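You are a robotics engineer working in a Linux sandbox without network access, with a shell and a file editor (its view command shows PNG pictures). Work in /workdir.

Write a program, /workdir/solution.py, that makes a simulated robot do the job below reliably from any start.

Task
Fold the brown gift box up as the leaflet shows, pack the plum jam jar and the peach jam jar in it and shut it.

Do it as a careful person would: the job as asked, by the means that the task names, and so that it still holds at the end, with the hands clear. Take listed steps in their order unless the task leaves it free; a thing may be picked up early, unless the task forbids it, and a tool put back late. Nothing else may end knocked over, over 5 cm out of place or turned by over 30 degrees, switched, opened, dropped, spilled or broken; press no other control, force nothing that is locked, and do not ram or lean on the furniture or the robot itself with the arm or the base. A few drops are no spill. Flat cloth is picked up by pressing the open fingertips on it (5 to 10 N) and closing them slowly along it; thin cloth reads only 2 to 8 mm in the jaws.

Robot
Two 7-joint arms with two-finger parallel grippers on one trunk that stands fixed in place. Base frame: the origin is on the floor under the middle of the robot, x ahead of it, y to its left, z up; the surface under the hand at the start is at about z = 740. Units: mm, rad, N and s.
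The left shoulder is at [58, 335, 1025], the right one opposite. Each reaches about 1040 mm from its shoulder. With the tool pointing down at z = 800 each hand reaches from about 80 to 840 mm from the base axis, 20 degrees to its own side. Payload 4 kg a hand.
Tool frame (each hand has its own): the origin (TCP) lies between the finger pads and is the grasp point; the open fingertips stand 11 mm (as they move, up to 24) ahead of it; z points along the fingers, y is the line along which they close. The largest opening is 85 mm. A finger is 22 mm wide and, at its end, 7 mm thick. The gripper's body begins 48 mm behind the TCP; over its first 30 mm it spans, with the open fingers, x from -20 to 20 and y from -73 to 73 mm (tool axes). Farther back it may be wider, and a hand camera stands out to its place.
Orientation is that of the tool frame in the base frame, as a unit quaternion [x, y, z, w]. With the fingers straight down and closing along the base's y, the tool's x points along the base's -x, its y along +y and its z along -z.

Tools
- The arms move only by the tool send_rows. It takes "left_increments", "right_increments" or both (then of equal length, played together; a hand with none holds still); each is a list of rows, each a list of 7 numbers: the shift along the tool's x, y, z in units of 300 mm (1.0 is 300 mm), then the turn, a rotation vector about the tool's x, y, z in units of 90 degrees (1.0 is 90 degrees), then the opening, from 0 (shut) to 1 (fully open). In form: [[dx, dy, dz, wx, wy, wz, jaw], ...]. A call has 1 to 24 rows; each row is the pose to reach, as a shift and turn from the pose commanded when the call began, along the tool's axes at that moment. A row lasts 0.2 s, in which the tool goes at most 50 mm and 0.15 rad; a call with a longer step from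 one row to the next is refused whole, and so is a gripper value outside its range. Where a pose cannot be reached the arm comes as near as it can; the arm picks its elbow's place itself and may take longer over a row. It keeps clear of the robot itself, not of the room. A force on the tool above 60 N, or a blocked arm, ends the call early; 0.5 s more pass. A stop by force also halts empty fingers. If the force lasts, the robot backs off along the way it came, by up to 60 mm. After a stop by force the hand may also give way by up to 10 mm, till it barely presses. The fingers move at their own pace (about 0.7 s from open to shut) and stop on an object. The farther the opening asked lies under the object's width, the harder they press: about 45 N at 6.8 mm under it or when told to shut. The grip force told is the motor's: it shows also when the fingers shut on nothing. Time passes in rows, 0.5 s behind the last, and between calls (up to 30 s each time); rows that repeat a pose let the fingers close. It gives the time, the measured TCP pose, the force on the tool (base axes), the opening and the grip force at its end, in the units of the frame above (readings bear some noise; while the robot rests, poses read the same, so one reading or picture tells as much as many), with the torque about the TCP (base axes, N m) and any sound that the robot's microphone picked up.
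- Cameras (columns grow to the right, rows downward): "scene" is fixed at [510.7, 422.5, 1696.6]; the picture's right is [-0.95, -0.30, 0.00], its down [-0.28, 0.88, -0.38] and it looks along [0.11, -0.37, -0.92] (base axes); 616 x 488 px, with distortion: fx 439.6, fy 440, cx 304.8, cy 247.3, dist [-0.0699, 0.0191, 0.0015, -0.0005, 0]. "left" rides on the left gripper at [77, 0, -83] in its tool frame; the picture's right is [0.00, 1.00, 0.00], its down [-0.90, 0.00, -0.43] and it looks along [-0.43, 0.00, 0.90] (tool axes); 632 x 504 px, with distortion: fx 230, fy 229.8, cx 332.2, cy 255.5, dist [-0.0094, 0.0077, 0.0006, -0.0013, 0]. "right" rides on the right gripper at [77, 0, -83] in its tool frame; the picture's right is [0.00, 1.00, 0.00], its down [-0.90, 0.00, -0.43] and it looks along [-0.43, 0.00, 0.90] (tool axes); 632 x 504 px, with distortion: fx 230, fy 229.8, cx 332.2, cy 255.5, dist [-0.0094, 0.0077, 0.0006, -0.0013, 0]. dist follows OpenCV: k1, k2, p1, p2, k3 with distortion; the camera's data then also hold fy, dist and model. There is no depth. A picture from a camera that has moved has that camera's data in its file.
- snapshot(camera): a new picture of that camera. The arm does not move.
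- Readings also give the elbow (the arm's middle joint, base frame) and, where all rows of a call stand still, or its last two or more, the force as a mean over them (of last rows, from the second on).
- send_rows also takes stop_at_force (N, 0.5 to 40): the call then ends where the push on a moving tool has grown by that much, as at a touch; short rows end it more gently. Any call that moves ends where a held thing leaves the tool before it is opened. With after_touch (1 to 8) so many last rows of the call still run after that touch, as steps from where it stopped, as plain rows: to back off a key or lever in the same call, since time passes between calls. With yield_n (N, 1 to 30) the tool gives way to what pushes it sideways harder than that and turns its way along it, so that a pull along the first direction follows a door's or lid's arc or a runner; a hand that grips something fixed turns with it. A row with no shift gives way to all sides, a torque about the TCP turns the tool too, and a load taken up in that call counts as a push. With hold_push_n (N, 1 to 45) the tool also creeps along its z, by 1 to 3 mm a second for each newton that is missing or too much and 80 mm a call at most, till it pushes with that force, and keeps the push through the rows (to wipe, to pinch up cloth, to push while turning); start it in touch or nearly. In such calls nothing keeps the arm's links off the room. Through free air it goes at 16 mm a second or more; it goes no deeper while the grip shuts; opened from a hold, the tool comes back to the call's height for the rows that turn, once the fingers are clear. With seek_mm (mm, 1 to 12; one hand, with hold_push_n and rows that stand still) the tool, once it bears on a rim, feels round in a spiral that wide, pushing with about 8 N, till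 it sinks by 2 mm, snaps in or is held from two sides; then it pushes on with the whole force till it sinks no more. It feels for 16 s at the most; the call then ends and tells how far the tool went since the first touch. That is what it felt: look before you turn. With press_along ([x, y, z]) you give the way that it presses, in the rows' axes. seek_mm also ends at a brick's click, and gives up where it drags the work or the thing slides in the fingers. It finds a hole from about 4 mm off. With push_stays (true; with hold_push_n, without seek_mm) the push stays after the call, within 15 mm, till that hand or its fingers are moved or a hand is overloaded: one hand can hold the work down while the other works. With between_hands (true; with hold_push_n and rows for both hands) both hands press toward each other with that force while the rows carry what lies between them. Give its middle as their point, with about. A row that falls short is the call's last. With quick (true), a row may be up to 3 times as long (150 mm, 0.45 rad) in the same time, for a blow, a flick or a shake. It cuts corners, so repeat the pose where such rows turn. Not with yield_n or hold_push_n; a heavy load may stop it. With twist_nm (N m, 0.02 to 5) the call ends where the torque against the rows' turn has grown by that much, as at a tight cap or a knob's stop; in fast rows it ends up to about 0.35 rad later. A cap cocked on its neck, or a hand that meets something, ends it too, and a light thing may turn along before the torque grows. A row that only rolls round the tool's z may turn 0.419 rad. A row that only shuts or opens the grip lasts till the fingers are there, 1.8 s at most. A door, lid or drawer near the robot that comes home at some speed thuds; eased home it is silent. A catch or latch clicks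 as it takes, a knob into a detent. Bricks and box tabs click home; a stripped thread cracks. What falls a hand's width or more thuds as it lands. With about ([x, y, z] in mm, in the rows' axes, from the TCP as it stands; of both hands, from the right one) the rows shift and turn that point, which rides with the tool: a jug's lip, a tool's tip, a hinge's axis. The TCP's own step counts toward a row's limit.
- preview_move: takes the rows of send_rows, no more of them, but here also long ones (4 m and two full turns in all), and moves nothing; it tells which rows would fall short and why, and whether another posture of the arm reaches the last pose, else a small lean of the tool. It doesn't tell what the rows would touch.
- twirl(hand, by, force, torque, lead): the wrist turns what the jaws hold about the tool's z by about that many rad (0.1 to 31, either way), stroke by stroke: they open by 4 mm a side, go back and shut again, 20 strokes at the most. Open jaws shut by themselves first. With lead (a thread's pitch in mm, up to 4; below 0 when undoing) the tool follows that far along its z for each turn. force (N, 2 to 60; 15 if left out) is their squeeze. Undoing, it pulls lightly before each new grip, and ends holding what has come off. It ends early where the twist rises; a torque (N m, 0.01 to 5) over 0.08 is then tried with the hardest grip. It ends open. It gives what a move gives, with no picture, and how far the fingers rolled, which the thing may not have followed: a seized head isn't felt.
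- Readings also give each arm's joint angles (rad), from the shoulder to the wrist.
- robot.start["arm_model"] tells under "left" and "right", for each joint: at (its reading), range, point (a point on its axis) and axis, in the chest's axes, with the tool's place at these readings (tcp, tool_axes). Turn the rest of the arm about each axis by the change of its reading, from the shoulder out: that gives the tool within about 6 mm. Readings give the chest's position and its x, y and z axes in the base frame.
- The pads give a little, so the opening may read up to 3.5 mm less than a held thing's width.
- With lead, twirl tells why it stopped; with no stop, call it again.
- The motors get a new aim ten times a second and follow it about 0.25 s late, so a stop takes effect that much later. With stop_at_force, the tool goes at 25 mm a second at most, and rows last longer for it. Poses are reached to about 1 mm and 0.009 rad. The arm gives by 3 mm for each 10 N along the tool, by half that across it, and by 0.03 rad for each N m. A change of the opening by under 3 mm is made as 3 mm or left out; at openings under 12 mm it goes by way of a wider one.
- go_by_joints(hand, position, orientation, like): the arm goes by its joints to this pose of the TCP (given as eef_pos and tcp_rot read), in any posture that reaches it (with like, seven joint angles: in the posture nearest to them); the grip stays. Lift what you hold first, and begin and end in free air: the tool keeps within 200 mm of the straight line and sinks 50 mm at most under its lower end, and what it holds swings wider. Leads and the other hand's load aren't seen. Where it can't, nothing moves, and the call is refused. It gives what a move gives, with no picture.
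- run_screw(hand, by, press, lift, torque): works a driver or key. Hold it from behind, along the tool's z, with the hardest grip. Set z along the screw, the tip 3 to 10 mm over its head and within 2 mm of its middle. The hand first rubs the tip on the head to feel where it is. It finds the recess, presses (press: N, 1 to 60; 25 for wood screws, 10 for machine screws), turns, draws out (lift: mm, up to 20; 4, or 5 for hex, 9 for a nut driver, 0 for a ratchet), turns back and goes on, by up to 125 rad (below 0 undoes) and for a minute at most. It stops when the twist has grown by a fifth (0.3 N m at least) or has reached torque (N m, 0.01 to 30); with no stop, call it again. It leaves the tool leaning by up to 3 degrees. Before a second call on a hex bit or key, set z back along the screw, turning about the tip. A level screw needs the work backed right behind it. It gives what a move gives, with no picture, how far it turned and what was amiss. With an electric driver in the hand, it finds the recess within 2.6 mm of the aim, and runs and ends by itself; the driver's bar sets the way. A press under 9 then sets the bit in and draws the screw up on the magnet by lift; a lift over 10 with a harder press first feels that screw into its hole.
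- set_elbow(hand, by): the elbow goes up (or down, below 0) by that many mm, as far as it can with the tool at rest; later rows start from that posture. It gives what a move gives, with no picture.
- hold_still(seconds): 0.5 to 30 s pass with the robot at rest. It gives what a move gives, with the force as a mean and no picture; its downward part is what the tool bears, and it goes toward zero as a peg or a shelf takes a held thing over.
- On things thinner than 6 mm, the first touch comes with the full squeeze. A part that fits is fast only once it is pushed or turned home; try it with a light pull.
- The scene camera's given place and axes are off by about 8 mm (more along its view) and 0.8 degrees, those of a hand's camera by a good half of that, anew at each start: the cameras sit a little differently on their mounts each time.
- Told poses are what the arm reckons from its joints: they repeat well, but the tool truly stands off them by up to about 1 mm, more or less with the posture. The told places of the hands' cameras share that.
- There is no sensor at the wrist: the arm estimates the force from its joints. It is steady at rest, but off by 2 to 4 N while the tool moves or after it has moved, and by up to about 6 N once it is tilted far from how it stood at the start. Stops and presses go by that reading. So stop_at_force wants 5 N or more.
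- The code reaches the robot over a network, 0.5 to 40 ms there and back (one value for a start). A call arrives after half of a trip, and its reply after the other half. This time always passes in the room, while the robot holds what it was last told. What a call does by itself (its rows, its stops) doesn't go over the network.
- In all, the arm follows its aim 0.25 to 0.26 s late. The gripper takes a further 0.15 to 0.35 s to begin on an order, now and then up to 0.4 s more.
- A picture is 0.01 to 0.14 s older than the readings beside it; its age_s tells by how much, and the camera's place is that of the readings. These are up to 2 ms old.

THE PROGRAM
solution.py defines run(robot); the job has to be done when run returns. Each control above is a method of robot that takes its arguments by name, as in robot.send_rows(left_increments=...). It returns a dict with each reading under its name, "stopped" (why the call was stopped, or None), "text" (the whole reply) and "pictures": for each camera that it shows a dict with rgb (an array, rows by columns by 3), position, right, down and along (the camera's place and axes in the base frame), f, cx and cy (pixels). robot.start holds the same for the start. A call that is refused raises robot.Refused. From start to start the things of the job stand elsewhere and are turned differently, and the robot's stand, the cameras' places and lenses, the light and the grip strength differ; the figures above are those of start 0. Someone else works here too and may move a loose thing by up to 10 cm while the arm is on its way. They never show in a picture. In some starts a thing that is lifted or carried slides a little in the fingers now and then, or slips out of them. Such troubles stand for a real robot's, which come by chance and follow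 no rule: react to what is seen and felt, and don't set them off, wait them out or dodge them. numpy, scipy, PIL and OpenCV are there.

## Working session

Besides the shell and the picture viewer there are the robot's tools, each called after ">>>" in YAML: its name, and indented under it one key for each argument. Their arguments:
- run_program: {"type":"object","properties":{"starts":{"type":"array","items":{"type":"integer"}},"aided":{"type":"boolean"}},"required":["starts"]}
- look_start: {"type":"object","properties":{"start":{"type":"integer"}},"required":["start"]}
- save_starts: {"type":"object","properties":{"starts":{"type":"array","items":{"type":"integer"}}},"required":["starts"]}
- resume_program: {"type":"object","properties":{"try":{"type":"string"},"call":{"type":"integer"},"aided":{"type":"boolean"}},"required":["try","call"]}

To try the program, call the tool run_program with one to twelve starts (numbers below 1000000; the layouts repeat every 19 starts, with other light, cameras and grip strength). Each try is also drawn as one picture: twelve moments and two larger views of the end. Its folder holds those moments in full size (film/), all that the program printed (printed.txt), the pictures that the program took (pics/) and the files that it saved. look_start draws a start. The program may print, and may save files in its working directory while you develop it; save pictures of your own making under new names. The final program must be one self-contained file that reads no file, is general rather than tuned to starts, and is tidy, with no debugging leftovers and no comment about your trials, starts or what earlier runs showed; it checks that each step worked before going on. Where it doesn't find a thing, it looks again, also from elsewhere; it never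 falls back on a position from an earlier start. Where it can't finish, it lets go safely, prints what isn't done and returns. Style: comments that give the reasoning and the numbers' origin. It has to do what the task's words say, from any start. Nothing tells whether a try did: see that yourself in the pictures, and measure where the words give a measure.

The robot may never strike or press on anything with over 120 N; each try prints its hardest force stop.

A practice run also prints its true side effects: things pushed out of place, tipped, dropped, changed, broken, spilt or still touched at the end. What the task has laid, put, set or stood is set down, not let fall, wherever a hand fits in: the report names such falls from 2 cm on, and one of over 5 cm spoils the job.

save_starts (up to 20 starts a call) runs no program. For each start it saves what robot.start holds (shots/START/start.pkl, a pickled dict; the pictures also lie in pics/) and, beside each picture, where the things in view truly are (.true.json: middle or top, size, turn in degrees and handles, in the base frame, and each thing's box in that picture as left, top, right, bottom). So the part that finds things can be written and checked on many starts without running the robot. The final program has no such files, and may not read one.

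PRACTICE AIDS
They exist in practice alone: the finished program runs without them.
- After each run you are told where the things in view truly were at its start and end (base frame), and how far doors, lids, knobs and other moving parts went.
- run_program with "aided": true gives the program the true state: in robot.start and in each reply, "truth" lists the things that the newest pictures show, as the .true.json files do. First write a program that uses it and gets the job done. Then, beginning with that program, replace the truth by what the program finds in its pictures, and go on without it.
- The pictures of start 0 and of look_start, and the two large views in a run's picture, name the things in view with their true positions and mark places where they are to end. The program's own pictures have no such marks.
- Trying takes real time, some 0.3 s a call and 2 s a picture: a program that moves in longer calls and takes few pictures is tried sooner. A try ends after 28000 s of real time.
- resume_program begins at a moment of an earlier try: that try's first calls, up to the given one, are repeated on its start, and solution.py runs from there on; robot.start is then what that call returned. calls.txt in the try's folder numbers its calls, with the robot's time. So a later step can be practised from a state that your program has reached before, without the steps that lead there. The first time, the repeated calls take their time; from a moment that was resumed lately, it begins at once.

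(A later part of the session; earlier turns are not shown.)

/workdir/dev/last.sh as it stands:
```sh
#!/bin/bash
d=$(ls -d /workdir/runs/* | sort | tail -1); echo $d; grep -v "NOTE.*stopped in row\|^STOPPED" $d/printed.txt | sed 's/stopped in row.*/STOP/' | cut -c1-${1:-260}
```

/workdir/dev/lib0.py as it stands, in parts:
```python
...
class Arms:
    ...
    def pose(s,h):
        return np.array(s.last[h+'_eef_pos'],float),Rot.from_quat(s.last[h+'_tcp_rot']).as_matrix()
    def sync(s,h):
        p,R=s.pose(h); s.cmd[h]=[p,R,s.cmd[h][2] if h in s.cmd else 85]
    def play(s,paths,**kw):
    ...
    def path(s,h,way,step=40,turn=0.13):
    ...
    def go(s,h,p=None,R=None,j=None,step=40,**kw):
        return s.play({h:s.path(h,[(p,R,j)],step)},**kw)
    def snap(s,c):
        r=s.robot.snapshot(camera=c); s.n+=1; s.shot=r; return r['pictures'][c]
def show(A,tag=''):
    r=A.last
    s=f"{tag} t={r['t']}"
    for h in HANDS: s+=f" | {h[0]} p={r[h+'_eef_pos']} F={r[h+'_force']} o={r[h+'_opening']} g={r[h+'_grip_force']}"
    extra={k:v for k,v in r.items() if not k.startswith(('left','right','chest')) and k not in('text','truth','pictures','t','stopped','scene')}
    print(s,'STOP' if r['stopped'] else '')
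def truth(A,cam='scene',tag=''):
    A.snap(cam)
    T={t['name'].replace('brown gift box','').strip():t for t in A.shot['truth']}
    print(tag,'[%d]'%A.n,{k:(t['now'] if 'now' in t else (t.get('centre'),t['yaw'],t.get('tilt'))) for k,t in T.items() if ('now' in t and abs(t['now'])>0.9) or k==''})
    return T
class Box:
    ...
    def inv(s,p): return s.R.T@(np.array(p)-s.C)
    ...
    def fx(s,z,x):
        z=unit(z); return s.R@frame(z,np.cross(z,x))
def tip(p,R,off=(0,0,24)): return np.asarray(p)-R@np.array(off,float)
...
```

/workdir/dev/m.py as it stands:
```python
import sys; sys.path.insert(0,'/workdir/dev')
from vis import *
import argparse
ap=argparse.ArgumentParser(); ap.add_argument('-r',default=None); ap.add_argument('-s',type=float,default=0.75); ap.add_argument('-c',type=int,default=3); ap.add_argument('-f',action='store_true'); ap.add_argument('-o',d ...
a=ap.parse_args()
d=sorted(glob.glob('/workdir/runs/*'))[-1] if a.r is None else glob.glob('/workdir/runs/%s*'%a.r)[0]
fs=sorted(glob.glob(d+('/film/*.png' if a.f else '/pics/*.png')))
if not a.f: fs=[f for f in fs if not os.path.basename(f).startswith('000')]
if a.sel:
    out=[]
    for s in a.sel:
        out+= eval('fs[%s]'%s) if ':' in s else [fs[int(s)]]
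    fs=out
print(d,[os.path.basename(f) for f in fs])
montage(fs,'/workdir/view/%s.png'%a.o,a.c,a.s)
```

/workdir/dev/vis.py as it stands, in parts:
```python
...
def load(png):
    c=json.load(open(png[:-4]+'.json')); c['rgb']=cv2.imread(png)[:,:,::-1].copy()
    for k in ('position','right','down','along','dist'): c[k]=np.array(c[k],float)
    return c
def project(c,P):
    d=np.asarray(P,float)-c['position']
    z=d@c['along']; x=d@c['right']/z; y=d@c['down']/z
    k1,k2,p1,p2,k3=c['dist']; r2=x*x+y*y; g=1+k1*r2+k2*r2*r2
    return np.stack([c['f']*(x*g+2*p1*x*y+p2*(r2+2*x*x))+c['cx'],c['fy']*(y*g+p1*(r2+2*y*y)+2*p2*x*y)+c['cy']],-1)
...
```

View /workdir/view/a.png

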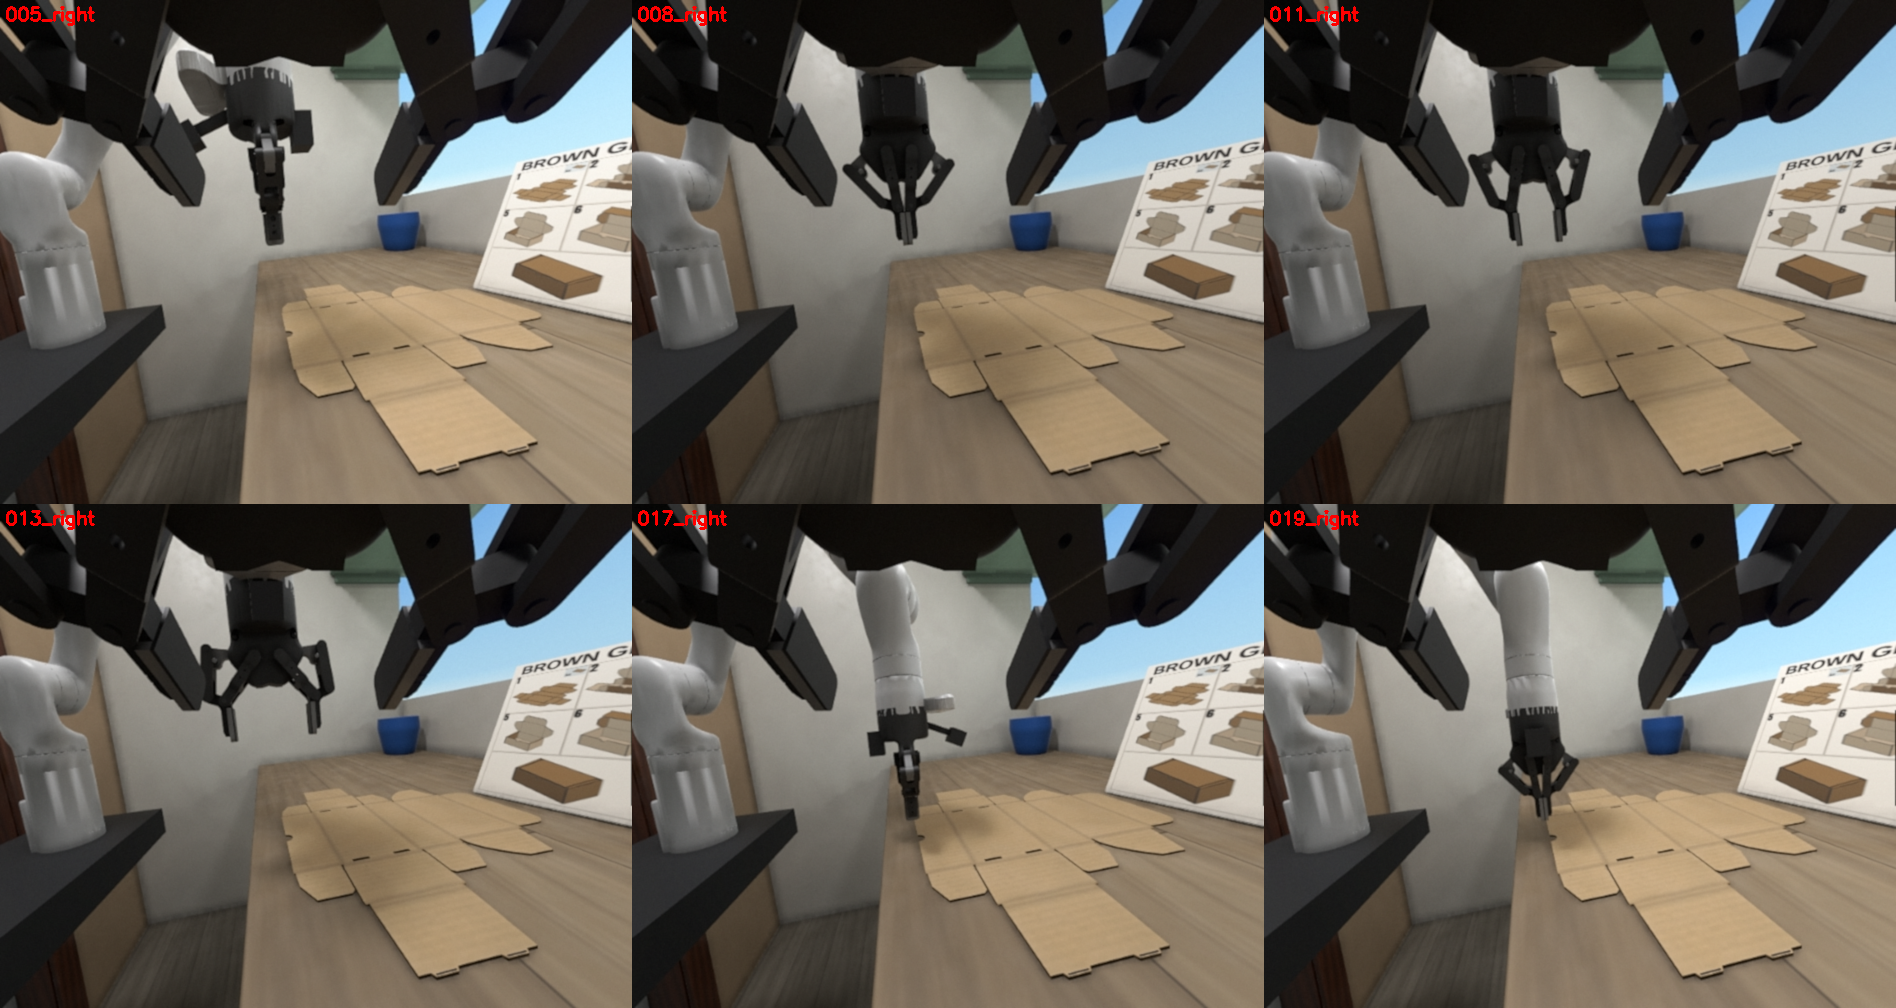

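```bash
cd /workdir; python3 - <<'E'
import sys; sys.path.insert(0,'dev')
from vis import *
ims=[]
for n,dy in (('005',0),('008',-11),('011',-11),('013',-11)):
    c=load(f'runs/007_start3/pics/{n}_right.png')
    s=4
    X,Z=np.meshgrid(np.arange(-110,110,1/s)[:],np.arange(-200,40,1/s))
    P=np.stack([450+X,X*0+120+dy,919.6-Z],-1)
    uv=project(c,P).astype(np.float32)
    im=cv2.remap(c['rgb'],uv[...,0],uv[...,1],cv2.INTER_CUBIC)[:,:,::-1]
    im=(255*(im/255.)**0.55).astype(np.uint8).copy()
    for x in range(-100,101,20):
        for z in range(-200,40,20):
            cv2.circle(im,((x+110)*s,(z+200)*s),2,(0,0,255),-1)
        cv2.putText(im,str(x),((x+110)*s-12,950),0,0.5,(0,0,255))
    for z in range(-180,40,20): cv2.putText(im,str(z),(0,(z+200)*s),0,0.5,(0,0,255))
    ims.append(im)
cv2.imwrite('view/a.png',cv2.resize(np.vstack([np.hstack(ims[:2]),np.hstack(ims[2:])]),None,fx=0.75,fy=0.75,interpolation=cv2.INTER_AREA))
E
```

```text
(no output)
```

View /workdir/view/a.png

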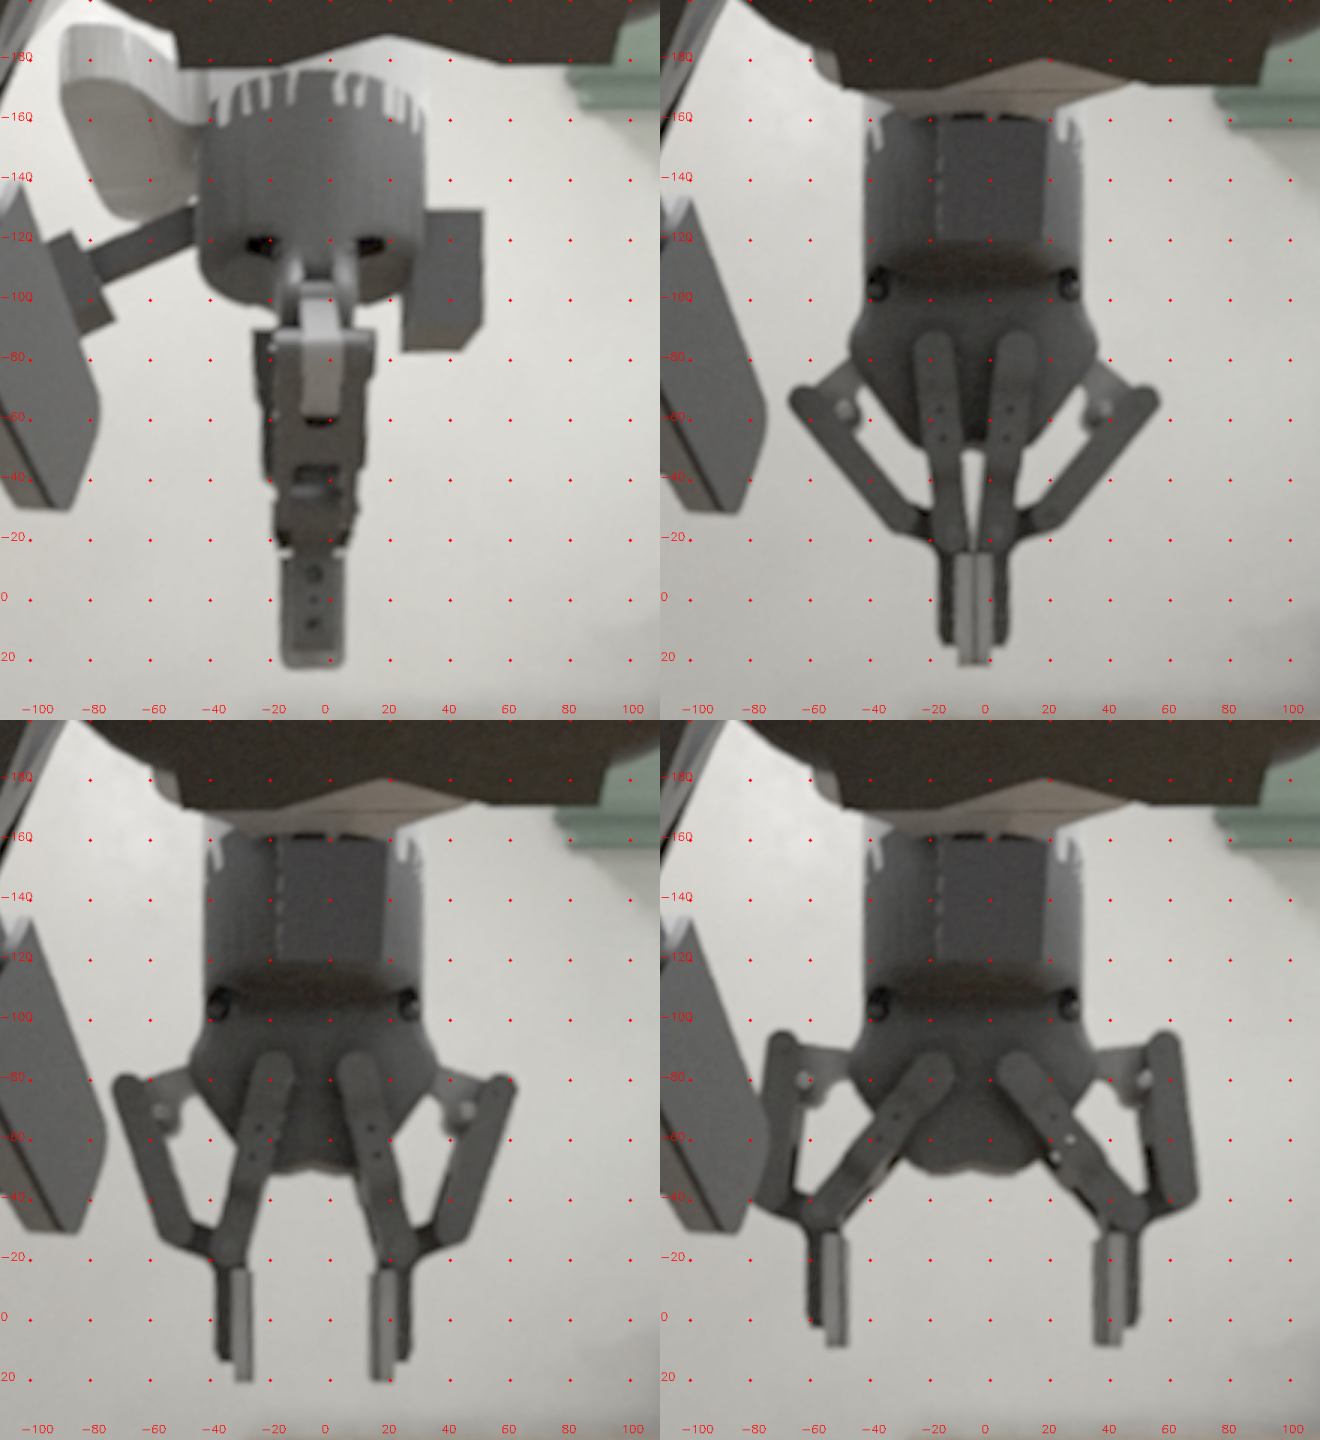

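```bash
cd /workdir; cat >> dev/lib0.py <<'E'
def tipz(j): return 24-56.7+np.sqrt(57**2-(j/2-5.5)**2)
def hold(A,h,n=15,along=None):
    p,R,j=A.cmd[h]
    kw={} if along is None else {'press_along':[float(v) for v in R.T@np.array(along,float)]}
    A.last=A.robot.send_rows(**{h+'_increments':[[0,0,0,0,0,0,j/85]]*8},hold_push_n=n,push_stays=True,**kw); A.n+=1
    print([l for l in A.last['text'].splitlines() if not l.startswith(('t:','left','right','chest'))])
    A.sync(h)
def sb(A,B,h,tag='',off=(0,0,24)):
    p,R=A.pose(h); o='left' if h=='right' else 'right'
    print(tag,'[%d]'%A.n,h[0],np.round(B.inv(p+R@np.array(off,float)),1),'F',np.round(B.R.T@A.last[h+'_force'],1),'o',A.last[h+'_opening'],A.last[h+'_grip_force'],'other F',np.round(B.R.T@A.last[o+'_force'],1))
E
cat > dev/e3.py <<'E'
def run(robot):
    A=Arms(robot)
    B=Box((572.3,196.2),-90.3)
    Rr=B.fx([-0.5,0,-1],[0,-1,0])
    A.go('right',tip(B.p(60,30,40),Rr),Rr,0)
    A.go('right',tip(B.p(60,30,9),Rr),Rr,0)
    hold(A,'right',20,[0,0,-1]); show(A,'hold')
    for name,Rl,j,off in (('outer',B.fx([0,0,-1],[1,0,0]),0,(0,-7,24)),('side',B.fx([0,0,-1],[0,-1,0]),0,(-11,0,24)),('pad',B.fx([0,0.1,-1],[1,0,0]),50,(0,25,tipz(50)))):
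        print(name,B.R.T@Rl@np.array(off))
        A.go('left',tip(B.p(-55,-120,40),Rl,off),Rl,j)
        A.go('left',tip(B.p(-55,-120,6),Rl,off),Rl,j)
        A.go('left',tip(B.p(-55,-120,1),Rl,off),Rl,j); sb(A,B,'left','down',off)
        for y in (-116,-114.5,-113):
            A.go('left',tip(B.p(-55,y,1),Rl,off),Rl,j); sb(A,B,'left','in',off)
        for z in (4,8,14):
            A.go('left',tip(B.p(-55,-113+z*z/123,z),Rl,off),Rl,j); sb(A,B,'left','up',off)
        T=truth(A,'left')
        if T['front wall']['now']>5: break
        A.go('left',tip(B.p(-55,-120,40),Rl,off),Rl,j)
E
cat dev/lib0.py dev/e3.py > solution.py
```

```text
(no output)
```

>>> run_program:
  starts: [3]
  aided: true

```text
start 3: the program ran to its end; ended at 37 s after 36 calls; force stops 0; side effects: gift box is still touched; picture: runs/008_start3/film.png
truly, at the start (base frame, mm): brown gift box middle [572.0, 196.0, 741.0], turned -90.0 degrees; plum jam jar middle [549.0, -171.0, 763.0], turned -87.0 degrees; brown gift box inside top [576.0, 196.0, 743.0], turned -90.0 degrees; peach jam jar middle [636.0, -196.0, 763.0], turned -86.0 degrees; brown gift box left front ear middle [488.0, 310.0, 741.0], turned to -0.0 degrees (shut 90.0, open 0.0); brown gift box front wall middle [487.0, 197.0, 741.0], turned to 0.0 degrees (shut 90.0, open 0.0); brown gift box left outer wall middle [573.0, 321.0, 741.0], turned to -0.0 degrees (shut 90.0, open 0.0); brown gift box left wall top middle [573.0, 356.0, 741.0], turned to 0.0 degrees (shut 90.0, open 0.0); brown gift box left inner wall middle [573.0, 390.0, 741.0], turned to 0.0 degrees (shut 90.0, open 0.0); brown gift box right inner wall middle [571.0, 2.0, 741.0], turned to 0.0 degrees (shut 90.0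, open 0.0); brown gift box right front ear middle [487.0, 83.0, 741.0], turned to -0.0 degrees (shut 90.0, open 0.0); brown gift box left back ear middle [657.0, 310.0, 741.0], turned to 0.0 degrees (shut 90.0, open 0.0); brown gift box back wall middle [658.0, 196.0, 741.0], turned to -0.0 degrees (shut 90.0, open 0.0); brown gift box right wall top middle [571.0, 36.0, 741.0], turned to 0.0 degrees (shut 90.0, open 0.0); brown gift box right outer wall middle [571.0, 71.0, 741.0], turned to -0.0 degrees (shut 90.0, open 0.0); brown gift box right back ear middle [656.0, 82.0, 741.0], turned to 0.0 degrees (shut 90.0, open 0.0)
truly, at the end (base frame, mm): brown gift box middle [575.0, 198.0, 741.0], turned -91.0 degrees; brown gift box inside top [579.0, 198.0, 743.0], turned -91.0 degrees; peach jam jar middle [636.0, -196.0, 763.0], turned -86.0 degrees; brown gift box right outer wall middle [573.0, 73.0, 742.0], turned to 0.0 degrees (shut 90.0, open 0.0); brown gift box right back ear middle [657.0, 83.0, 742.0], turned to 0.0 degrees (shut 90.0, open 0.0); brown gift box front wall middle [490.0, 199.0, 742.0], turned to 1.2 degrees (shut 90.0, open 0.0); brown gift box left front ear middle [492.0, 313.0, 742.0], turned to 0.0 degrees (shut 90.0, open 0.0); brown gift box back wall middle [660.0, 197.0, 742.0], turned to 0.0 degrees (shut 90.0, open 0.0); brown gift box right wall top middle [573.0, 38.0, 742.0], turned to -0.0 degrees (shut 90.0, open 0.0); brown gift box right front ear middle [489.0, 86.0, 742.0], turned to 0.0 degrees (shut 90.0, open 0.0); brown gift box right inner wall middle [572.0, 4.0, 742.0], turned to -0.0 degrees (shut 90.0, open 0.0); brown gift box left outer wall middle [576.0, 323.0, 742.0], turned to 0.0 degrees (shut 90.0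, open 0.0); brown gift box right lid wing middle [743.0, 91.0, 742.0], turned to 0.0 degrees (shut 90.0, open 0.0); brown gift box lid middle [744.0, 196.0, 742.0], turned to -0.0 degrees (shut 90.0, open 0.0); brown gift box left wall top middle [577.0, 358.0, 742.0], turned to 0.0 degrees (shut 90.0, open 0.0); brown gift box left inner wall middle [577.0, 392.0, 742.0], turned to 0.0 degrees (shut 90.0, open 0.0)
truly, parts that move: brown gift box left front ear turns from 90 (shut) to 0 (open) degrees: -0 at the start, -0 to -0 on the way, 0 at the end; brown gift box front wall turns from 90 (shut) to 0 (open) degrees: 0 at the start, 0 to 1.6 on the way, 1.2 at the end; brown gift box left outer wall turns from 90 (shut) to 0 (open) degrees: -0 at the start, -0 to -0 on the way, 0 at the end; brown gift box left wall top turns from 90 (shut) to 0 (open) degrees: 0 at the start, 0 to 0 on the way, 0 at the end; brown gift box left inner wall turns from 90 (shut) to 0 (open) degrees: 0 at the start, 0 to 0 on the way, 0 at the end; brown gift box right inner wall turns from 90 (shut) to 0 (open) degrees: 0 at the start, 0 to 0 on the way, -0 at the end; brown gift box right front ear turns from 90 (shut) to 0 (open) degrees: -0 at the start, -0 to -0 on the way, 0 at the end; brown gift box left back ear turns from 90 (shut) to 0 (open) degrees: 0 at the start, 0 to 0 on the way, 0 at the end
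[]
hold t=5.6 | l p=[477.0, 260.3, 1017.4] F=[0.5, 0.6, 1.0] o=85.1 g=0.0 | r p=[603.1, 125.9, 763.8] F=[-5.0, -4.7, 19.9] o=0.0 g=17.5 
outer [-2.38906193e-18  7.00000000e+00 -2.40000000e+01]
down [6] l [ -54.2 -119.7    0.7] F [-0.6 -0.1  2.5] o 0.0 26.6 other F [ 4.3 -4.6 19.7]
in [7] l [ -55.1 -116.     1. ] F [0.8 0.3 3.3] o 0.0 26.8 other F [ 4.4 -4.6 19.8]
in [8] l [ -54.9 -114.4    0.6] F [ 0.  -2.2  3.3] o 0.0 26.0 other F [ 4.3 -4.6 19.8]
in [9] l [ -54.6 -113.1    2.5] F [-1.1 -3.1  6.2] o 0.0 26.4 other F [ 4.2 -4.4 19.6]
up [10] l [ -55.3 -113.6    3.7] F [-0.9  0.2  3.2] o 0.0 26.5 other F [ 4.2 -4.4 19.7]
up [11] l [ -55.  -112.4    8. ] F [-1.1  2.   1.9] o 0.0 26.4 other F [ 4.1 -4.4 19.6]
up [12] l [ -55.6 -111.    14. ] F [-0.8  0.7  1.4] o 0.0 26.7 other F [ 4.3 -4.4 19.7]
 [13] {'': ([573.0, 197.0, 741.0], -90.0, 0)}
side [-3.75424018e-18  1.10000000e+01 -2.40000000e+01]
down [17] l [ -54.7 -120.3    0.4] F [-1.   0.2  2.9] o 0.0 26.9 other F [ 4.1 -4.2 19.6]
in [18] l [ -55.4 -116.6    0.8] F [-0.2 -0.3  1.9] o 0.0 26.7 other F [ 3.9 -4.3 19.6]
in [19] l [ -55.4 -115.4    0.9] F [-0.2 -2.5  3.4] o 0.0 23.1 other F [ 3.9 -4.1 19.4]
in [20] l [ -55.5 -114.4    0.5] F [-0.6 -3.5  4.4] o 0.0 26.1 other F [ 3.5 -3.8 19.2]
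up [21] l [ -55.  -113.7    3.4] F [ 0.3 -1.9  1.6] o 0.0 22.7 other F [ 4.4 -4.3 19.9]
up [22] l [ -55.5 -112.4    8.1] F [0.4 0.5 2.7] o 0.0 26.3 other F [ 4.4 -4.3 20. ]
up [23] l [ -55.3 -110.9   13.8] F [-0.8 -1.4  2. ] o 0.0 26.3 other F [ 4.3 -4.2 19.9]
 [24] {'': ([575.0, 198.0, 741.0], -91.0, 0), 'front wall': 1.3}
pad [-1.82147434e-17 -2.28002112e+01 -2.32447784e+01]
down [28] l [ -55.3 -120.3    0.5] F [-1.7  0.5  3.4] o 50.2 0.0 other F [ 3.9 -3.8 19.7]
in [29] l [ -54.7 -116.4    0.7] F [-1.4 -1.   1.7] o 50.2 0.1 other F [ 3.9 -3.7 19.7]
in [30] l [ -55.7 -114.8    1. ] F [-1.5 -0.8  2.2] o 50.2 0.1 other F [ 3.9 -3.8 19.8]
in [31] l [ -55.5 -113.4    1.4] F [-1.2 -0.3  1.8] o 50.2 0.0 other F [ 3.9 -3.8 19.8]
up [32] l [ -55.2 -112.9    3.6] F [ 0.  -0.9  0.7] o 50.2 0.6 other F [ 3.8 -3.7 19.7]
up [33] l [ -54.8 -112.4    8. ] F [-1.2 -1.4  1.4] o 50.2 0.0 other F [ 3.7 -3.6 19.6]
up [34] l [ -55.3 -112.    14.2] F [-0.5 -0.1  1.4] o 50.2 0.1 other F [ 3.6 -3.6 19.6]
 [35] {'': ([575.0, 198.0, 741.0], -91.0, 0), 'front wall': 1.2}
```

```bash
cd /workdir; dev/last.sh
```

```text
/workdir/runs/008_start3
[]
hold t=5.6 | l p=[477.0, 260.3, 1017.4] F=[0.5, 0.6, 1.0] o=85.1 g=0.0 | r p=[603.1, 125.9, 763.8] F=[-5.0, -4.7, 19.9] o=0.0 g=17.5 
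outer [-2.38906193e-18  7.00000000e+00 -2.40000000e+01]
down [6] l [ -54.2 -119.7    0.7] F [-0.6 -0.1  2.5] o 0.0 26.6 other F [ 4.3 -4.6 19.7]
in [7] l [ -55.1 -116.     1. ] F [0.8 0.3 3.3] o 0.0 26.8 other F [ 4.4 -4.6 19.8]
in [8] l [ -54.9 -114.4    0.6] F [ 0.  -2.2  3.3] o 0.0 26.0 other F [ 4.3 -4.6 19.8]
in [9] l [ -54.6 -113.1    2.5] F [-1.1 -3.1  6.2] o 0.0 26.4 other F [ 4.2 -4.4 19.6]
up [10] l [ -55.3 -113.6    3.7] F [-0.9  0.2  3.2] o 0.0 26.5 other F [ 4.2 -4.4 19.7]
up [11] l [ -55.  -112.4    8. ] F [-1.1  2.   1.9] o 0.0 26.4 other F [ 4.1 -4.4 19.6]
up [12] l [ -55.6 -111.    14. ] F [-0.8  0.7  1.4] o 0.0 26.7 other F [ 4.3 -4.4 19.7]
 [13] {'': ([573.0, 197.0, 741.0], -90.0, 0)}
side [-3.75424018e-18  1.10000000e+01 -2.40000000e+01]
down [17] l [ -54.7 -120.3    0.4] F [-1.   0.2  2.9] o 0.0 26.9 other F [ 4.1 -4.2 19.6]
in [18] l [ -55.4 -116.6    0.8] F [-0.2 -0.3  1.9] o 0.0 26.7 other F [ 3.9 -4.3 19.6]
in [19] l [ -55.4 -115.4    0.9] F [-0.2 -2.5  3.4] o 0.0 23.1 other F [ 3.9 -4.1 19.4]
in [20] l [ -55.5 -114.4    0.5] F [-0.6 -3.5  4.4] o 0.0 26.1 other F [ 3.5 -3.8 19.2]
up [21] l [ -55.  -113.7    3.4] F [ 0.3 -1.9  1.6] o 0.0 22.7 other F [ 4.4 -4.3 19.9]
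up [22] l [ -55.5 -112.4    8.1] F [0.4 0.5 2.7] o 0.0 26.3 other F [ 4.4 -4.3 20. ]
up [23] l [ -55.3 -110.9   13.8] F [-0.8 -1.4  2. ] o 0.0 26.3 other F [ 4.3 -4.2 19.9]
 [24] {'': ([575.0, 198.0, 741.0], -91.0, 0), 'front wall': 1.3}
pad [-1.82147434e-17 -2.28002112e+01 -2.32447784e+01]
down [28] l [ -55.3 -120.3    0.5] F [-1.7  0.5  3.4] o 50.2 0.0 other F [ 3.9 -3.8 19.7]
in [29] l [ -54.7 -116.4    0.7] F [-1.4 -1.   1.7] o 50.2 0.1 other F [ 3.9 -3.7 19.7]
in [30] l [ -55.7 -114.8    1. ] F [-1.5 -0.8  2.2] o 50.2 0.1 other F [ 3.9 -3.8 19.8]
in [31] l [ -55.5 -113.4    1.4] F [-1.2 -0.3  1.8] o 50.2 0.0 other F [ 3.9 -3.8 19.8]
up [32] l [ -55.2 -112.9    3.6] F [ 0.  -0.9  0.7] o 50.2 0.6 other F [ 3.8 -3.7 19.7]
up [33] l [ -54.8 -112.4    8. ] F [-1.2 -1.4  1.4] o 50.2 0.0 other F [ 3.7 -3.6 19.6]
up [34] l [ -55.3 -112.    14.2] F [-0.5 -0.1  1.4] o 50.2 0.1 other F [ 3.6 -3.6 19.6]
 [35] {'': ([575.0, 198.0, 741.0], -91.0, 0), 'front wall': 1.2}
```

```bash
cd /workdir; cat > dev/e3.py <<'E'
def run(robot):
    A=Arms(robot)
    B=Box((572.3,196.2),-90.3)
    Rr=B.fx([-0.6,-0.1,-1],[0,-1,0])
    A.go('right',tip(B.p(-25,40,40),Rr)+[0,-100,60],Rr,0)
    Rl,j,off=B.fx([0.0,0.1,-1],[1,0,0]),40,(0,20,tipz(40))
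    print(B.R.T@Rl@np.array(off))
    Rl,j,off=B.fx([0.0,0.1,-1],[1,0,0]),40,(0,-20,tipz(40))
    Rl=B.fx([0.0,0.1,-1],[-1,0,0]); off=(0,-20,tipz(40))
    Rl=B.fx([0.0,0.1,-1],[1,0,0]); off=(0,20,tipz(40))
    X=-30
    A.go('left',tip(B.p(X,-120,40),Rl,off),Rl,j)
    A.go('right',tip(B.p(X+5,40,40),Rr),Rr,0)
    A.go('right',tip(B.p(X+5,40,9),Rr),Rr,0)
    hold(A,'right',30,[0,0,-1]); show(A,'hold')
    A.go('left',tip(B.p(X,-120,6),Rl,off),Rl,j)
    A.go('left',tip(B.p(X,-120,0.5),Rl,off),Rl,j); sb(A,B,'left','down',off)
    A.snap('left')
    for y in (-116,-114.5,-113,-111.5,-110):
        A.go('left',tip(B.p(X,y,0.5),Rl,off),Rl,j); sb(A,B,'left','in',off)
    for z in (4,8,14,22):
        A.go('left',tip(B.p(X,-110+z*z/123,z),Rl,off),Rl,j); sb(A,B,'left','up',off)
    T=truth(A,'left')
E
python3 - <<'E'
import sys; sys.path.insert(0,'dev')
from lib0 import *
B=Box((572.3,196.2),-90.3)
Rl=B.fx([0.0,0.1,-1],[1,0,0]); print(np.round(B.R.T@Rl,2))
E
```

```text
[[ 1.  -0.  -0. ]
 [-0.  -1.   0.1]
 [ 0.  -0.1 -1. ]]
```

```bash
cd /workdir; cat dev/lib0.py dev/e3.py > solution.py
```

```text
(no output)
```

>>> run_program:
  starts: [3]
  aided: true

```text
start 3: the program ran to its end; ended at 20 s after 18 calls; force stops 0; side effects: gift box is still touched; gift box front is still touched; picture: runs/009_start3/film.png
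truly, at the start (base frame, mm): brown gift box middle [572.0, 196.0, 741.0], turned -90.0 degrees; plum jam jar middle [549.0, -171.0, 763.0], turned -87.0 degrees; brown gift box inside top [576.0, 196.0, 743.0], turned -90.0 degrees; peach jam jar middle [636.0, -196.0, 763.0], turned -86.0 degrees; brown gift box left front ear middle [488.0, 310.0, 741.0], turned to -0.0 degrees (shut 90.0, open 0.0); brown gift box front wall middle [487.0, 197.0, 741.0], turned to 0.0 degrees (shut 90.0, open 0.0); brown gift box left outer wall middle [573.0, 321.0, 741.0], turned to -0.0 degrees (shut 90.0, open 0.0); brown gift box left wall top middle [573.0, 356.0, 741.0], turned to 0.0 degrees (shut 90.0, open 0.0); brown gift box left inner wall middle [573.0, 390.0, 741.0], turned to 0.0 degrees (shut 90.0, open 0.0); brown gift box right inner wall middle [571.0, 2.0, 741.0], turned to 0.0 degrees (shut 90.0, open 0.0); brown gift box right front ear middle [487.0, 83.0, 741.0], turned to -0.0 degrees (shut 90.0, open 0.0); brown gift box left back ear middle [657.0, 310.0, 741.0], turned to 0.0 degrees (shut 90.0, open 0.0); brown gift box back wall middle [658.0, 196.0, 741.0], turned to -0.0 degrees (shut 90.0, open 0.0); brown gift box right wall top middle [571.0, 36.0, 741.0], turned to 0.0 degrees (shut 90.0, open 0.0); brown gift box right outer wall middle [571.0, 71.0, 741.0], turned to -0.0 degrees (shut 90.0, open 0.0); brown gift box right back ear middle [656.0, 82.0, 741.0], turned to 0.0 degrees (shut 90.0, open 0.0)
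truly, at the end (base frame, mm): brown gift box middle [577.0, 199.0, 744.0], turned -90.0 degrees; plum jam jar middle [549.0, -171.0, 763.0], turned -87.0 degrees; brown gift box inside top [581.0, 199.0, 745.0], turned -90.0 degrees; peach jam jar middle [636.0, -196.0, 763.0], turned -86.0 degrees; brown gift box front wall middle [492.0, 200.0, 753.0], turned to 10.1 degrees (shut 90.0, open 0.0); brown gift box back wall middle [662.0, 199.0, 741.0], turned to 2.7 degrees (shut 90.0, open 0.0); brown gift box left front ear middle [494.0, 314.0, 753.0], turned to 0.0 degrees (shut 90.0, open 0.0); brown gift box left back ear middle [661.0, 312.0, 741.0], turned to 0.0 degrees (shut 90.0, open 0.0); brown gift box left outer wall middle [578.0, 324.0, 744.0], turned to 0.4 degrees (shut 90.0, open 0.0); brown gift box lid middle [746.0, 198.0, 742.0], turned to -0.0 degrees (shut 90.0, open 0.0); brown gift box right back ear middle [660.0, 85.0, 742.0], turned to 0.0 degrees (shut 90.0, open 0.0); brown gift box right front ear middle [492.0, 86.0, 753.0], turned to 0.0 degrees (shut 90.0, open 0.0); brown gift box right outer wall middle [576.0, 74.0, 744.0], turned to 0.5 degrees (shut 90.0, open 0.0); brown gift box left wall top middle [578.0, 359.0, 745.0], turned to -0.0 degrees (shut 90.0, open 0.0); brown gift box left lid wing middle [747.0, 303.0, 742.0], turned to 0.0 degrees (shut 90.0, open 0.0); brown gift box right lid wing middle [745.0, 93.0, 742.0], turned to 0.0 degrees (shut 90.0, open 0.0)
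truly, parts that move: brown gift box left front ear turns from 90 (shut) to 0 (open) degrees: -0 at the start, -0 to -0 on the way, 0 at the end; brown gift box front wall turns from 90 (shut) to 0 (open) degrees: 0 at the start, 0 to 10.1 on the way, 10.1 at the end; brown gift box left outer wall turns from 90 (shut) to 0 (open) degrees: -0 at the start, -0 to 0.4 on the way, 0.4 at the end; brown gift box left wall top turns from 90 (shut) to 0 (open) degrees: 0 at the start, 0 to 0 on the way, -0 at the end; brown gift box left inner wall turns from 90 (shut) to 0 (open) degrees: 0 at the start, 0 to 0 on the way, 0 at the end; brown gift box right inner wall turns from 90 (shut) to 0 (open) degrees: 0 at the start, 0 to 0 on the way, 0 at the end; brown gift box right front ear turns from 90 (shut) to 0 (open) degrees: -0 at the start, -0 to -0 on the way, 0 at the end; brown gift box left back ear turns from 90 (shut) to 0 (open) degrees: 0 at the start, 0 to 0 on the way, 0 at the end
[-1.49300616e-17 -1.76693870e+01 -2.43036424e+01]
[]
hold t=11.2 | l p=[469.2, 226.6, 805.2] F=[-0.5, 0.3, 3.7] o=39.5 g=0.1 | r p=[617.9, 210.1, 763.1] F=[-7.0, -8.8, 30.4] o=0.0 g=17.5 
down [7] l [ -29.6 -119.7    0.5] F [-0.1  0.3  4.2] o 39.5 0.1 other F [ 8.8 -6.9 30.4]
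in [9] l [ -30.3 -116.5    0.4] F [-0.1 -1.5  4.5] o 39.9 0.4 other F [ 8.7 -6.9 30.3]
in [10] l [ -29.8 -114.9    0.7] F [-0.7 -1.5  4.8] o 39.9 0.4 other F [ 8.6 -6.8 30.3]
in [11] l [ -30.  -113.9    0.4] F [ 1.2 -2.   4.8] o 39.9 0.5 other F [ 8.4 -6.7 30.2]
in [12] l [ -30.  -113.6    0.4] F [ 0.3 -3.9  5.5] o 40.3 2.2 other F [ 8.3 -6.5 29.9]
in [13] l [ -30.4 -112.4    0.3] F [-0.2 -4.2  4.5] o 40.3 2.2 other F [ 6.9 -5.5 29.3]
up [14] l [ -30.7 -112.2    2.6] F [ 1.3 -3.2  2.7] o 40.3 2.2 other F [ 6.6 -5.3 29.2]
up [15] l [ -30.8 -111.8    5.7] F [-0.1 -4.4  0.7] o 40.3 2.7 other F [ 6.3 -5.  29. ]
up [16] l [ -31.2 -111.    12.4] F [ 0.  -5.4  0.2] o 40.3 1.9 other F [ 5.8 -4.4 29.1]
up [17] l [ -31.1 -109.8   19.5] F [-0.8 -4.   0.5] o 40.3 2.4 other F [ 5.6 -3.9 28.9]
 [18] {'': ([577.0, 199.0, 744.0], -90.0, 3), 'front wall': 10.1, 'back wall': 2.7}
```

```bash
cd /workdir; python3 dev/m.py -c 2 -s 1
```

```text
/workdir/runs/009_start3 ['010_left.png', '021_left.png']
```

```bash
cd /workdir; cat > dev/e3.py <<'E'
def run(robot):
    A=Arms(robot)
    B=Box((572.3,196.2),-90.3)
    Rr=B.fx([-0.35,-0.2,-1],[0,-1,0])
    j=30
    Rl=B.fx([0.15,0.1,-1],[0,-1,0])
    Rl=B.fx([0.0,0.1,-1],[-1,0,0]); off=(0,-j/2,tipz(j))
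    A.go('left',[450,250,1000],B.fx([0,0,-1],[1,0,0]))
    A.go('left',[450,250,1000],B.fx([0,0,-1],[0,1,0]))
    X=-30
    A.go('left',[450,250,1000],Rl)
    A.go('left',tip(B.p(X,-120,40),Rl,off),Rl,j)
    A.go('right',tip(B.p(30,20,140),Rr),Rr,0)
    A.go('right',tip(B.p(30,20,9),Rr),Rr,0)
    hold(A,'right',30,[0,0,-1]); show(A,'hold')
    A.go('left',tip(B.p(X,-120,6),Rl,off),Rl,j)
    A.go('left',tip(B.p(X,-120,0.5),Rl,off),Rl,j); sb(A,B,'left','down',off)
    A.go('left',tip(B.p(X,-111,0.5),Rl,off),Rl,j,step=2); sb(A,B,'left','in',off)
    def arc(a0,a1,r):
        way=[(tip(B.p(X,-54-r*np.cos(a),0.5+r*np.sin(a)),Rl,off),None,None) for a in np.radians(np.linspace(a0,a1,5)[1:])]
        A.play({'left':A.path('left',way)}); sb(A,B,'left',a1,off)
    arc(0,15,57); arc(15,30,57);truth(A,'left'); arc(30,50,56); truth(A,'left')
    A.go('left',tip(B.p(X,-125,40),Rl,off));  sb(A,B,'left','off',off); truth(A,'left')
    A.go('left',tip(B.p(X,-90,35),Rl,off),step=10);  sb(A,B,'left','on',off)
    for y in (-70,-55,-40):
        A.go('left',tip(B.p(X,y,35),Rl,off),step=5);  sb(A,B,'left','on',off); truth(A,'left')
        A.go('left',tip(B.p(X,y-25,35),Rl,off),step=10);  sb(A,B,'left','off',off); truth(A,'left')
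E
cat dev/lib0.py dev/e3.py > solution.py
```

```text
(no output)
```

>>> run_program:
  starts: [3]
  aided: true

```text
start 3: the program ran to its end; ended at 38 s after 30 calls; force stops 0; side effects: gift box is still touched; picture: runs/010_start3/film.png
truly, at the start (base frame, mm): brown gift box middle [572.0, 196.0, 741.0], turned -90.0 degrees; plum jam jar middle [549.0, -171.0, 763.0], turned -87.0 degrees; brown gift box inside top [576.0, 196.0, 743.0], turned -90.0 degrees; peach jam jar middle [636.0, -196.0, 763.0], turned -86.0 degrees; brown gift box left front ear middle [488.0, 310.0, 741.0], turned to -0.0 degrees (shut 90.0, open 0.0); brown gift box front wall middle [487.0, 197.0, 741.0], turned to 0.0 degrees (shut 90.0, open 0.0); brown gift box left outer wall middle [573.0, 321.0, 741.0], turned to -0.0 degrees (shut 90.0, open 0.0); brown gift box left wall top middle [573.0, 356.0, 741.0], turned to 0.0 degrees (shut 90.0, open 0.0); brown gift box left inner wall middle [573.0, 390.0, 741.0], turned to 0.0 degrees (shut 90.0, open 0.0); brown gift box right inner wall middle [571.0, 2.0, 741.0], turned to 0.0 degrees (shut 90.0, open 0.0); brown gift box right front ear middle [487.0, 83.0, 741.0], turned to -0.0 degrees (shut 90.0, open 0.0); brown gift box left back ear middle [657.0, 310.0, 741.0], turned to 0.0 degrees (shut 90.0, open 0.0); brown gift box back wall middle [658.0, 196.0, 741.0], turned to -0.0 degrees (shut 90.0, open 0.0); brown gift box right wall top middle [571.0, 36.0, 741.0], turned to 0.0 degrees (shut 90.0, open 0.0); brown gift box right outer wall middle [571.0, 71.0, 741.0], turned to -0.0 degrees (shut 90.0, open 0.0); brown gift box right back ear middle [656.0, 82.0, 741.0],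 turned to 0.0 degrees (shut 90.0, open 0.0)
truly, at the end (base frame, mm): brown gift box middle [576.0, 199.0, 741.0], turned -90.0 degrees; plum jam jar middle [549.0, -171.0, 763.0], turned -87.0 degrees; brown gift box inside top [580.0, 199.0, 743.0], turned -90.0 degrees; peach jam jar middle [636.0, -196.0, 763.0], turned -86.0 degrees; brown gift box front wall middle [491.0, 200.0, 742.0], turned to 0.4 degrees (shut 90.0, open 0.0); brown gift box back wall middle [661.0, 198.0, 742.0], turned to 0.0 degrees (shut 90.0, open 0.0); brown gift box right outer wall middle [575.0, 74.0, 742.0], turned to 0.0 degrees (shut 90.0, open 0.0); brown gift box right back ear middle [659.0, 85.0, 742.0], turned to 0.0 degrees (shut 90.0, open 0.0); brown gift box left front ear middle [493.0, 313.0, 742.0], turned to 0.0 degrees (shut 90.0, open 0.0); brown gift box right wall top middle [575.0, 39.0, 742.0], turned to -0.0 degrees (shut 90.0, open 0.0); brown gift box left outer wall middle [577.0, 324.0, 742.0], turned to 0.0 degrees (shut 90.0, open 0.0); brown gift box right front ear middle [491.0, 86.0, 742.0], turned to 0.0 degrees (shut 90.0, open 0.0); brown gift box lid middle [745.0, 198.0, 742.0], turned to -0.0 degrees (shut 90.0, open 0.0); brown gift box left wall top middle [577.0, 359.0, 742.0], turned to 0.0 degrees (shut 90.0, open 0.0); brown gift box right inner wall middle [574.0, 5.0, 742.0], turned to -0.0 degrees (shut 90.0, open 0.0); brown gift box right lid wing middle [745.0, 92.0, 742.0], turned to 0.0 degrees (shut 90.0, open 0.0)
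truly, parts that move: brown gift box left front ear turns from 90 (shut) to 0 (open) degrees: -0 at the start, -0 to -0 on the way, 0 at the end; brown gift box front wall turns from 90 (shut) to 0 (open) degrees: 0 at the start, 0 to 0.4 on the way, 0.4 at the end; brown gift box left outer wall turns from 90 (shut) to 0 (open) degrees: -0 at the start, -0 to -0 on the way, 0 at the end; brown gift box left wall top turns from 90 (shut) to 0 (open) degrees: 0 at the start, 0 to 0 on the way, 0 at the end; brown gift box left inner wall turns from 90 (shut) to 0 (open) degrees: 0 at the start, 0 to 0 on the way, 0 at the end; brown gift box right inner wall turns from 90 (shut) to 0 (open) degrees: 0 at the start, 0 to 0 on the way, -0 at the end; brown gift box right front ear turns from 90 (shut) to 0 (open) degrees: -0 at the start, -0 to -0 on the way, 0 at the end; brown gift box left back ear turns from 90 (shut) to 0 (open) degrees: 0 at the start, 0 to 0 on the way, 0 at the end
[]
hold t=18.2 | l p=[463.9, 226.6, 805.4] F=[0.3, -0.4, 2.8] o=30.0 g=0.1 | r p=[599.8, 159.2, 765.6] F=[-6.7, -8.4, 30.4] o=0.0 g=26.8 
down [9] l [ -30.3 -119.3    0.6] F [-0.4 -0.   3.9] o 30.0 0.1 other F [ 8.3 -6.7 30.4]
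in [10] l [ -30.5 -113.3    0.3] F [-1.  -3.8  2.2] o 30.4 1.7 other F [ 8.6 -6.6 29.5]
15 [11] l [ -30.3 -108.5   15.6] F [-0.2 -0.9  0.5] o 30.0 0.0 other F [ 8.7 -5.6 29.4]
30 [12] l [ -30.  -103.3   29.3] F [-0.6  0.5  1.6] o 30.0 0.0 other F [ 8.6 -5.7 29.3]
 [13] {'': ([576.0, 199.0, 741.0], -90.0, 0)}
50 [14] l [-30.2 -89.1  43.7] F [-0.3 -2.   1.8] o 30.0 0.0 other F [ 8.6 -5.6 29.3]
 [15] {'': ([576.0, 199.0, 741.0], -90.0, 0)}
off [16] l [ -30.1 -124.7   40.2] F [-2.1  0.3  2.6] o 30.0 0.0 other F [ 8.7 -5.5 29.5]
 [17] {'': ([576.0, 199.0, 741.0], -90.0, 0)}
on [18] l [-30.2 -89.8  34.8] F [-0.7 -1.   1.8] o 30.0 0.1 other F [ 8.5 -5.6 29.4]
on [19] l [-29.6 -69.8  35.3] F [ 0.9 -0.8  3.1] o 30.0 0.1 other F [ 8.4 -5.5 29.3]
 [20] {'': ([576.0, 199.0, 741.0], -90.0, 0)}
off [21] l [-29.8 -94.   35.1] F [-0.5  0.8  3.5] o 30.0 0.0 other F [ 8.2 -5.2 29.2]
 [22] {'': ([576.0, 199.0, 741.0], -90.0, 0)}
on [23] l [-30.5 -54.8  34.6] F [-1.1 -0.4  2.6] o 30.0 0.0 other F [ 8.3 -5.3 29.3]
 [24] {'': ([576.0, 199.0, 741.0], -90.0, 0)}
off [25] l [-30.1 -80.5  35. ] F [-1.   1.2  2.4] o 30.0 0.0 other F [ 8.2 -5.2 29.4]
 [26] {'': ([576.0, 199.0, 741.0], -90.0, 0)}
on [27] l [-30.3 -39.9  34.5] F [-1.1 -0.4  1.6] o 30.0 0.0 other F [ 8.  -5.1 29.1]
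 [28] {'': ([576.0, 199.0, 741.0], -90.0, 0)}
off [29] l [-29.6 -64.6  35. ] F [-1.7  0.9  2.6] o 30.0 0.1 other F [ 7.9 -5.  29.1]
 [30] {'': ([576.0, 199.0, 741.0], -90.0, 0)}
```

```bash
cd /workdir; dev/last.sh | head -12; python3 dev/m.py -c 3 -s 0.7
```

```text
/workdir/runs/010_start3
[]
hold t=18.2 | l p=[463.9, 226.6, 805.4] F=[0.3, -0.4, 2.8] o=30.0 g=0.1 | r p=[599.8, 159.2, 765.6] F=[-6.7, -8.4, 30.4] o=0.0 g=26.8 
down [9] l [ -30.3 -119.3    0.6] F [-0.4 -0.   3.9] o 30.0 0.1 other F [ 8.3 -6.7 30.4]
in [10] l [ -30.5 -113.3    0.3] F [-1.  -3.8  2.2] o 30.4 1.7 other F [ 8.6 -6.6 29.5]
15 [11] l [ -30.3 -108.5   15.6] F [-0.2 -0.9  0.5] o 30.0 0.0 other F [ 8.7 -5.6 29.4]
30 [12] l [ -30.  -103.3   29.3] F [-0.6  0.5  1.6] o 30.0 0.0 other F [ 8.6 -5.7 29.3]
 [13] {'': ([576.0, 199.0, 741.0], -90.0, 0)}
50 [14] l [-30.2 -89.1  43.7] F [-0.3 -2.   1.8] o 30.0 0.0 other F [ 8.6 -5.6 29.3]
 [15] {'': ([576.0, 199.0, 741.0], -90.0, 0)}
off [16] l [ -30.1 -124.7   40.2] F [-2.1  0.3  2.6] o 30.0 0.0 other F [ 8.7 -5.5 29.5]
 [17] {'': ([576.0, 199.0, 741.0], -90.0, 0)}
/workdir/runs/010_start3 ['016_left.png', '019_left.png', '021_left.png', '024_left.png', '026_left.png', '029_left.png', '031_left.png', '033_left.png', '035_left.png']
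```

```bash
cd /workdir; cat > dev/e3.py <<'E'
def run(robot):
    A=Arms(robot); A.cmd['left'][2]=30; A.cmd['right'][2]=0
    B=Box((576,199),-90.3)
    j=30
    Rl=B.fx([0.0,0.1,-1],[-1,0,0]); off=(0,-j/2,tipz(j))
    X=-30
    def arc(a0,a1,r,**kw):
        p0=A.cmd['left'][0]
        a=np.radians(np.linspace(a0,a1,9))
        d=[B.R@np.array([0,-r*(np.cos(t)-np.cos(a[0])),r*(np.sin(t)-np.sin(a[0]))]) for t in a[1:]]
        A.play({'left':A.path('left',[(p0+v,None,None) for v in d])},**kw); sb(A,B,'left',a1,off); A.sync('left')
    kw=dict(hold_push_n=8,press_along=[float(v) for v in Rl.T@B.R@[0,1,0]])
    arc(0,0,61,**kw)
    arc(0,15,61,**kw); arc(15,30,61,**kw);truth(A,'left'); arc(30,50,61); truth(A,'left')
    A.go('left',tip(B.p(X,-125,40),Rl,off));  sb(A,B,'left','off',off); truth(A,'left')
    A.go('left',tip(B.p(X,-125,30),Rl,off));
    A.go('left',tip(B.p(X,-90,35),Rl,off),step=10);  sb(A,B,'left','on',off)
    for y in (-70,-55,-40):
        A.go('left',tip(B.p(X,y,35),Rl,off),step=5);  sb(A,B,'left','on',off); truth(A,'left')
        A.go('left',tip(B.p(X,y-25,35),Rl,off),step=10);  sb(A,B,'left','off',off); truth(A,'left')
E
cat dev/lib0.py dev/e3.py > solution.py
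```

```text
(no output)
```

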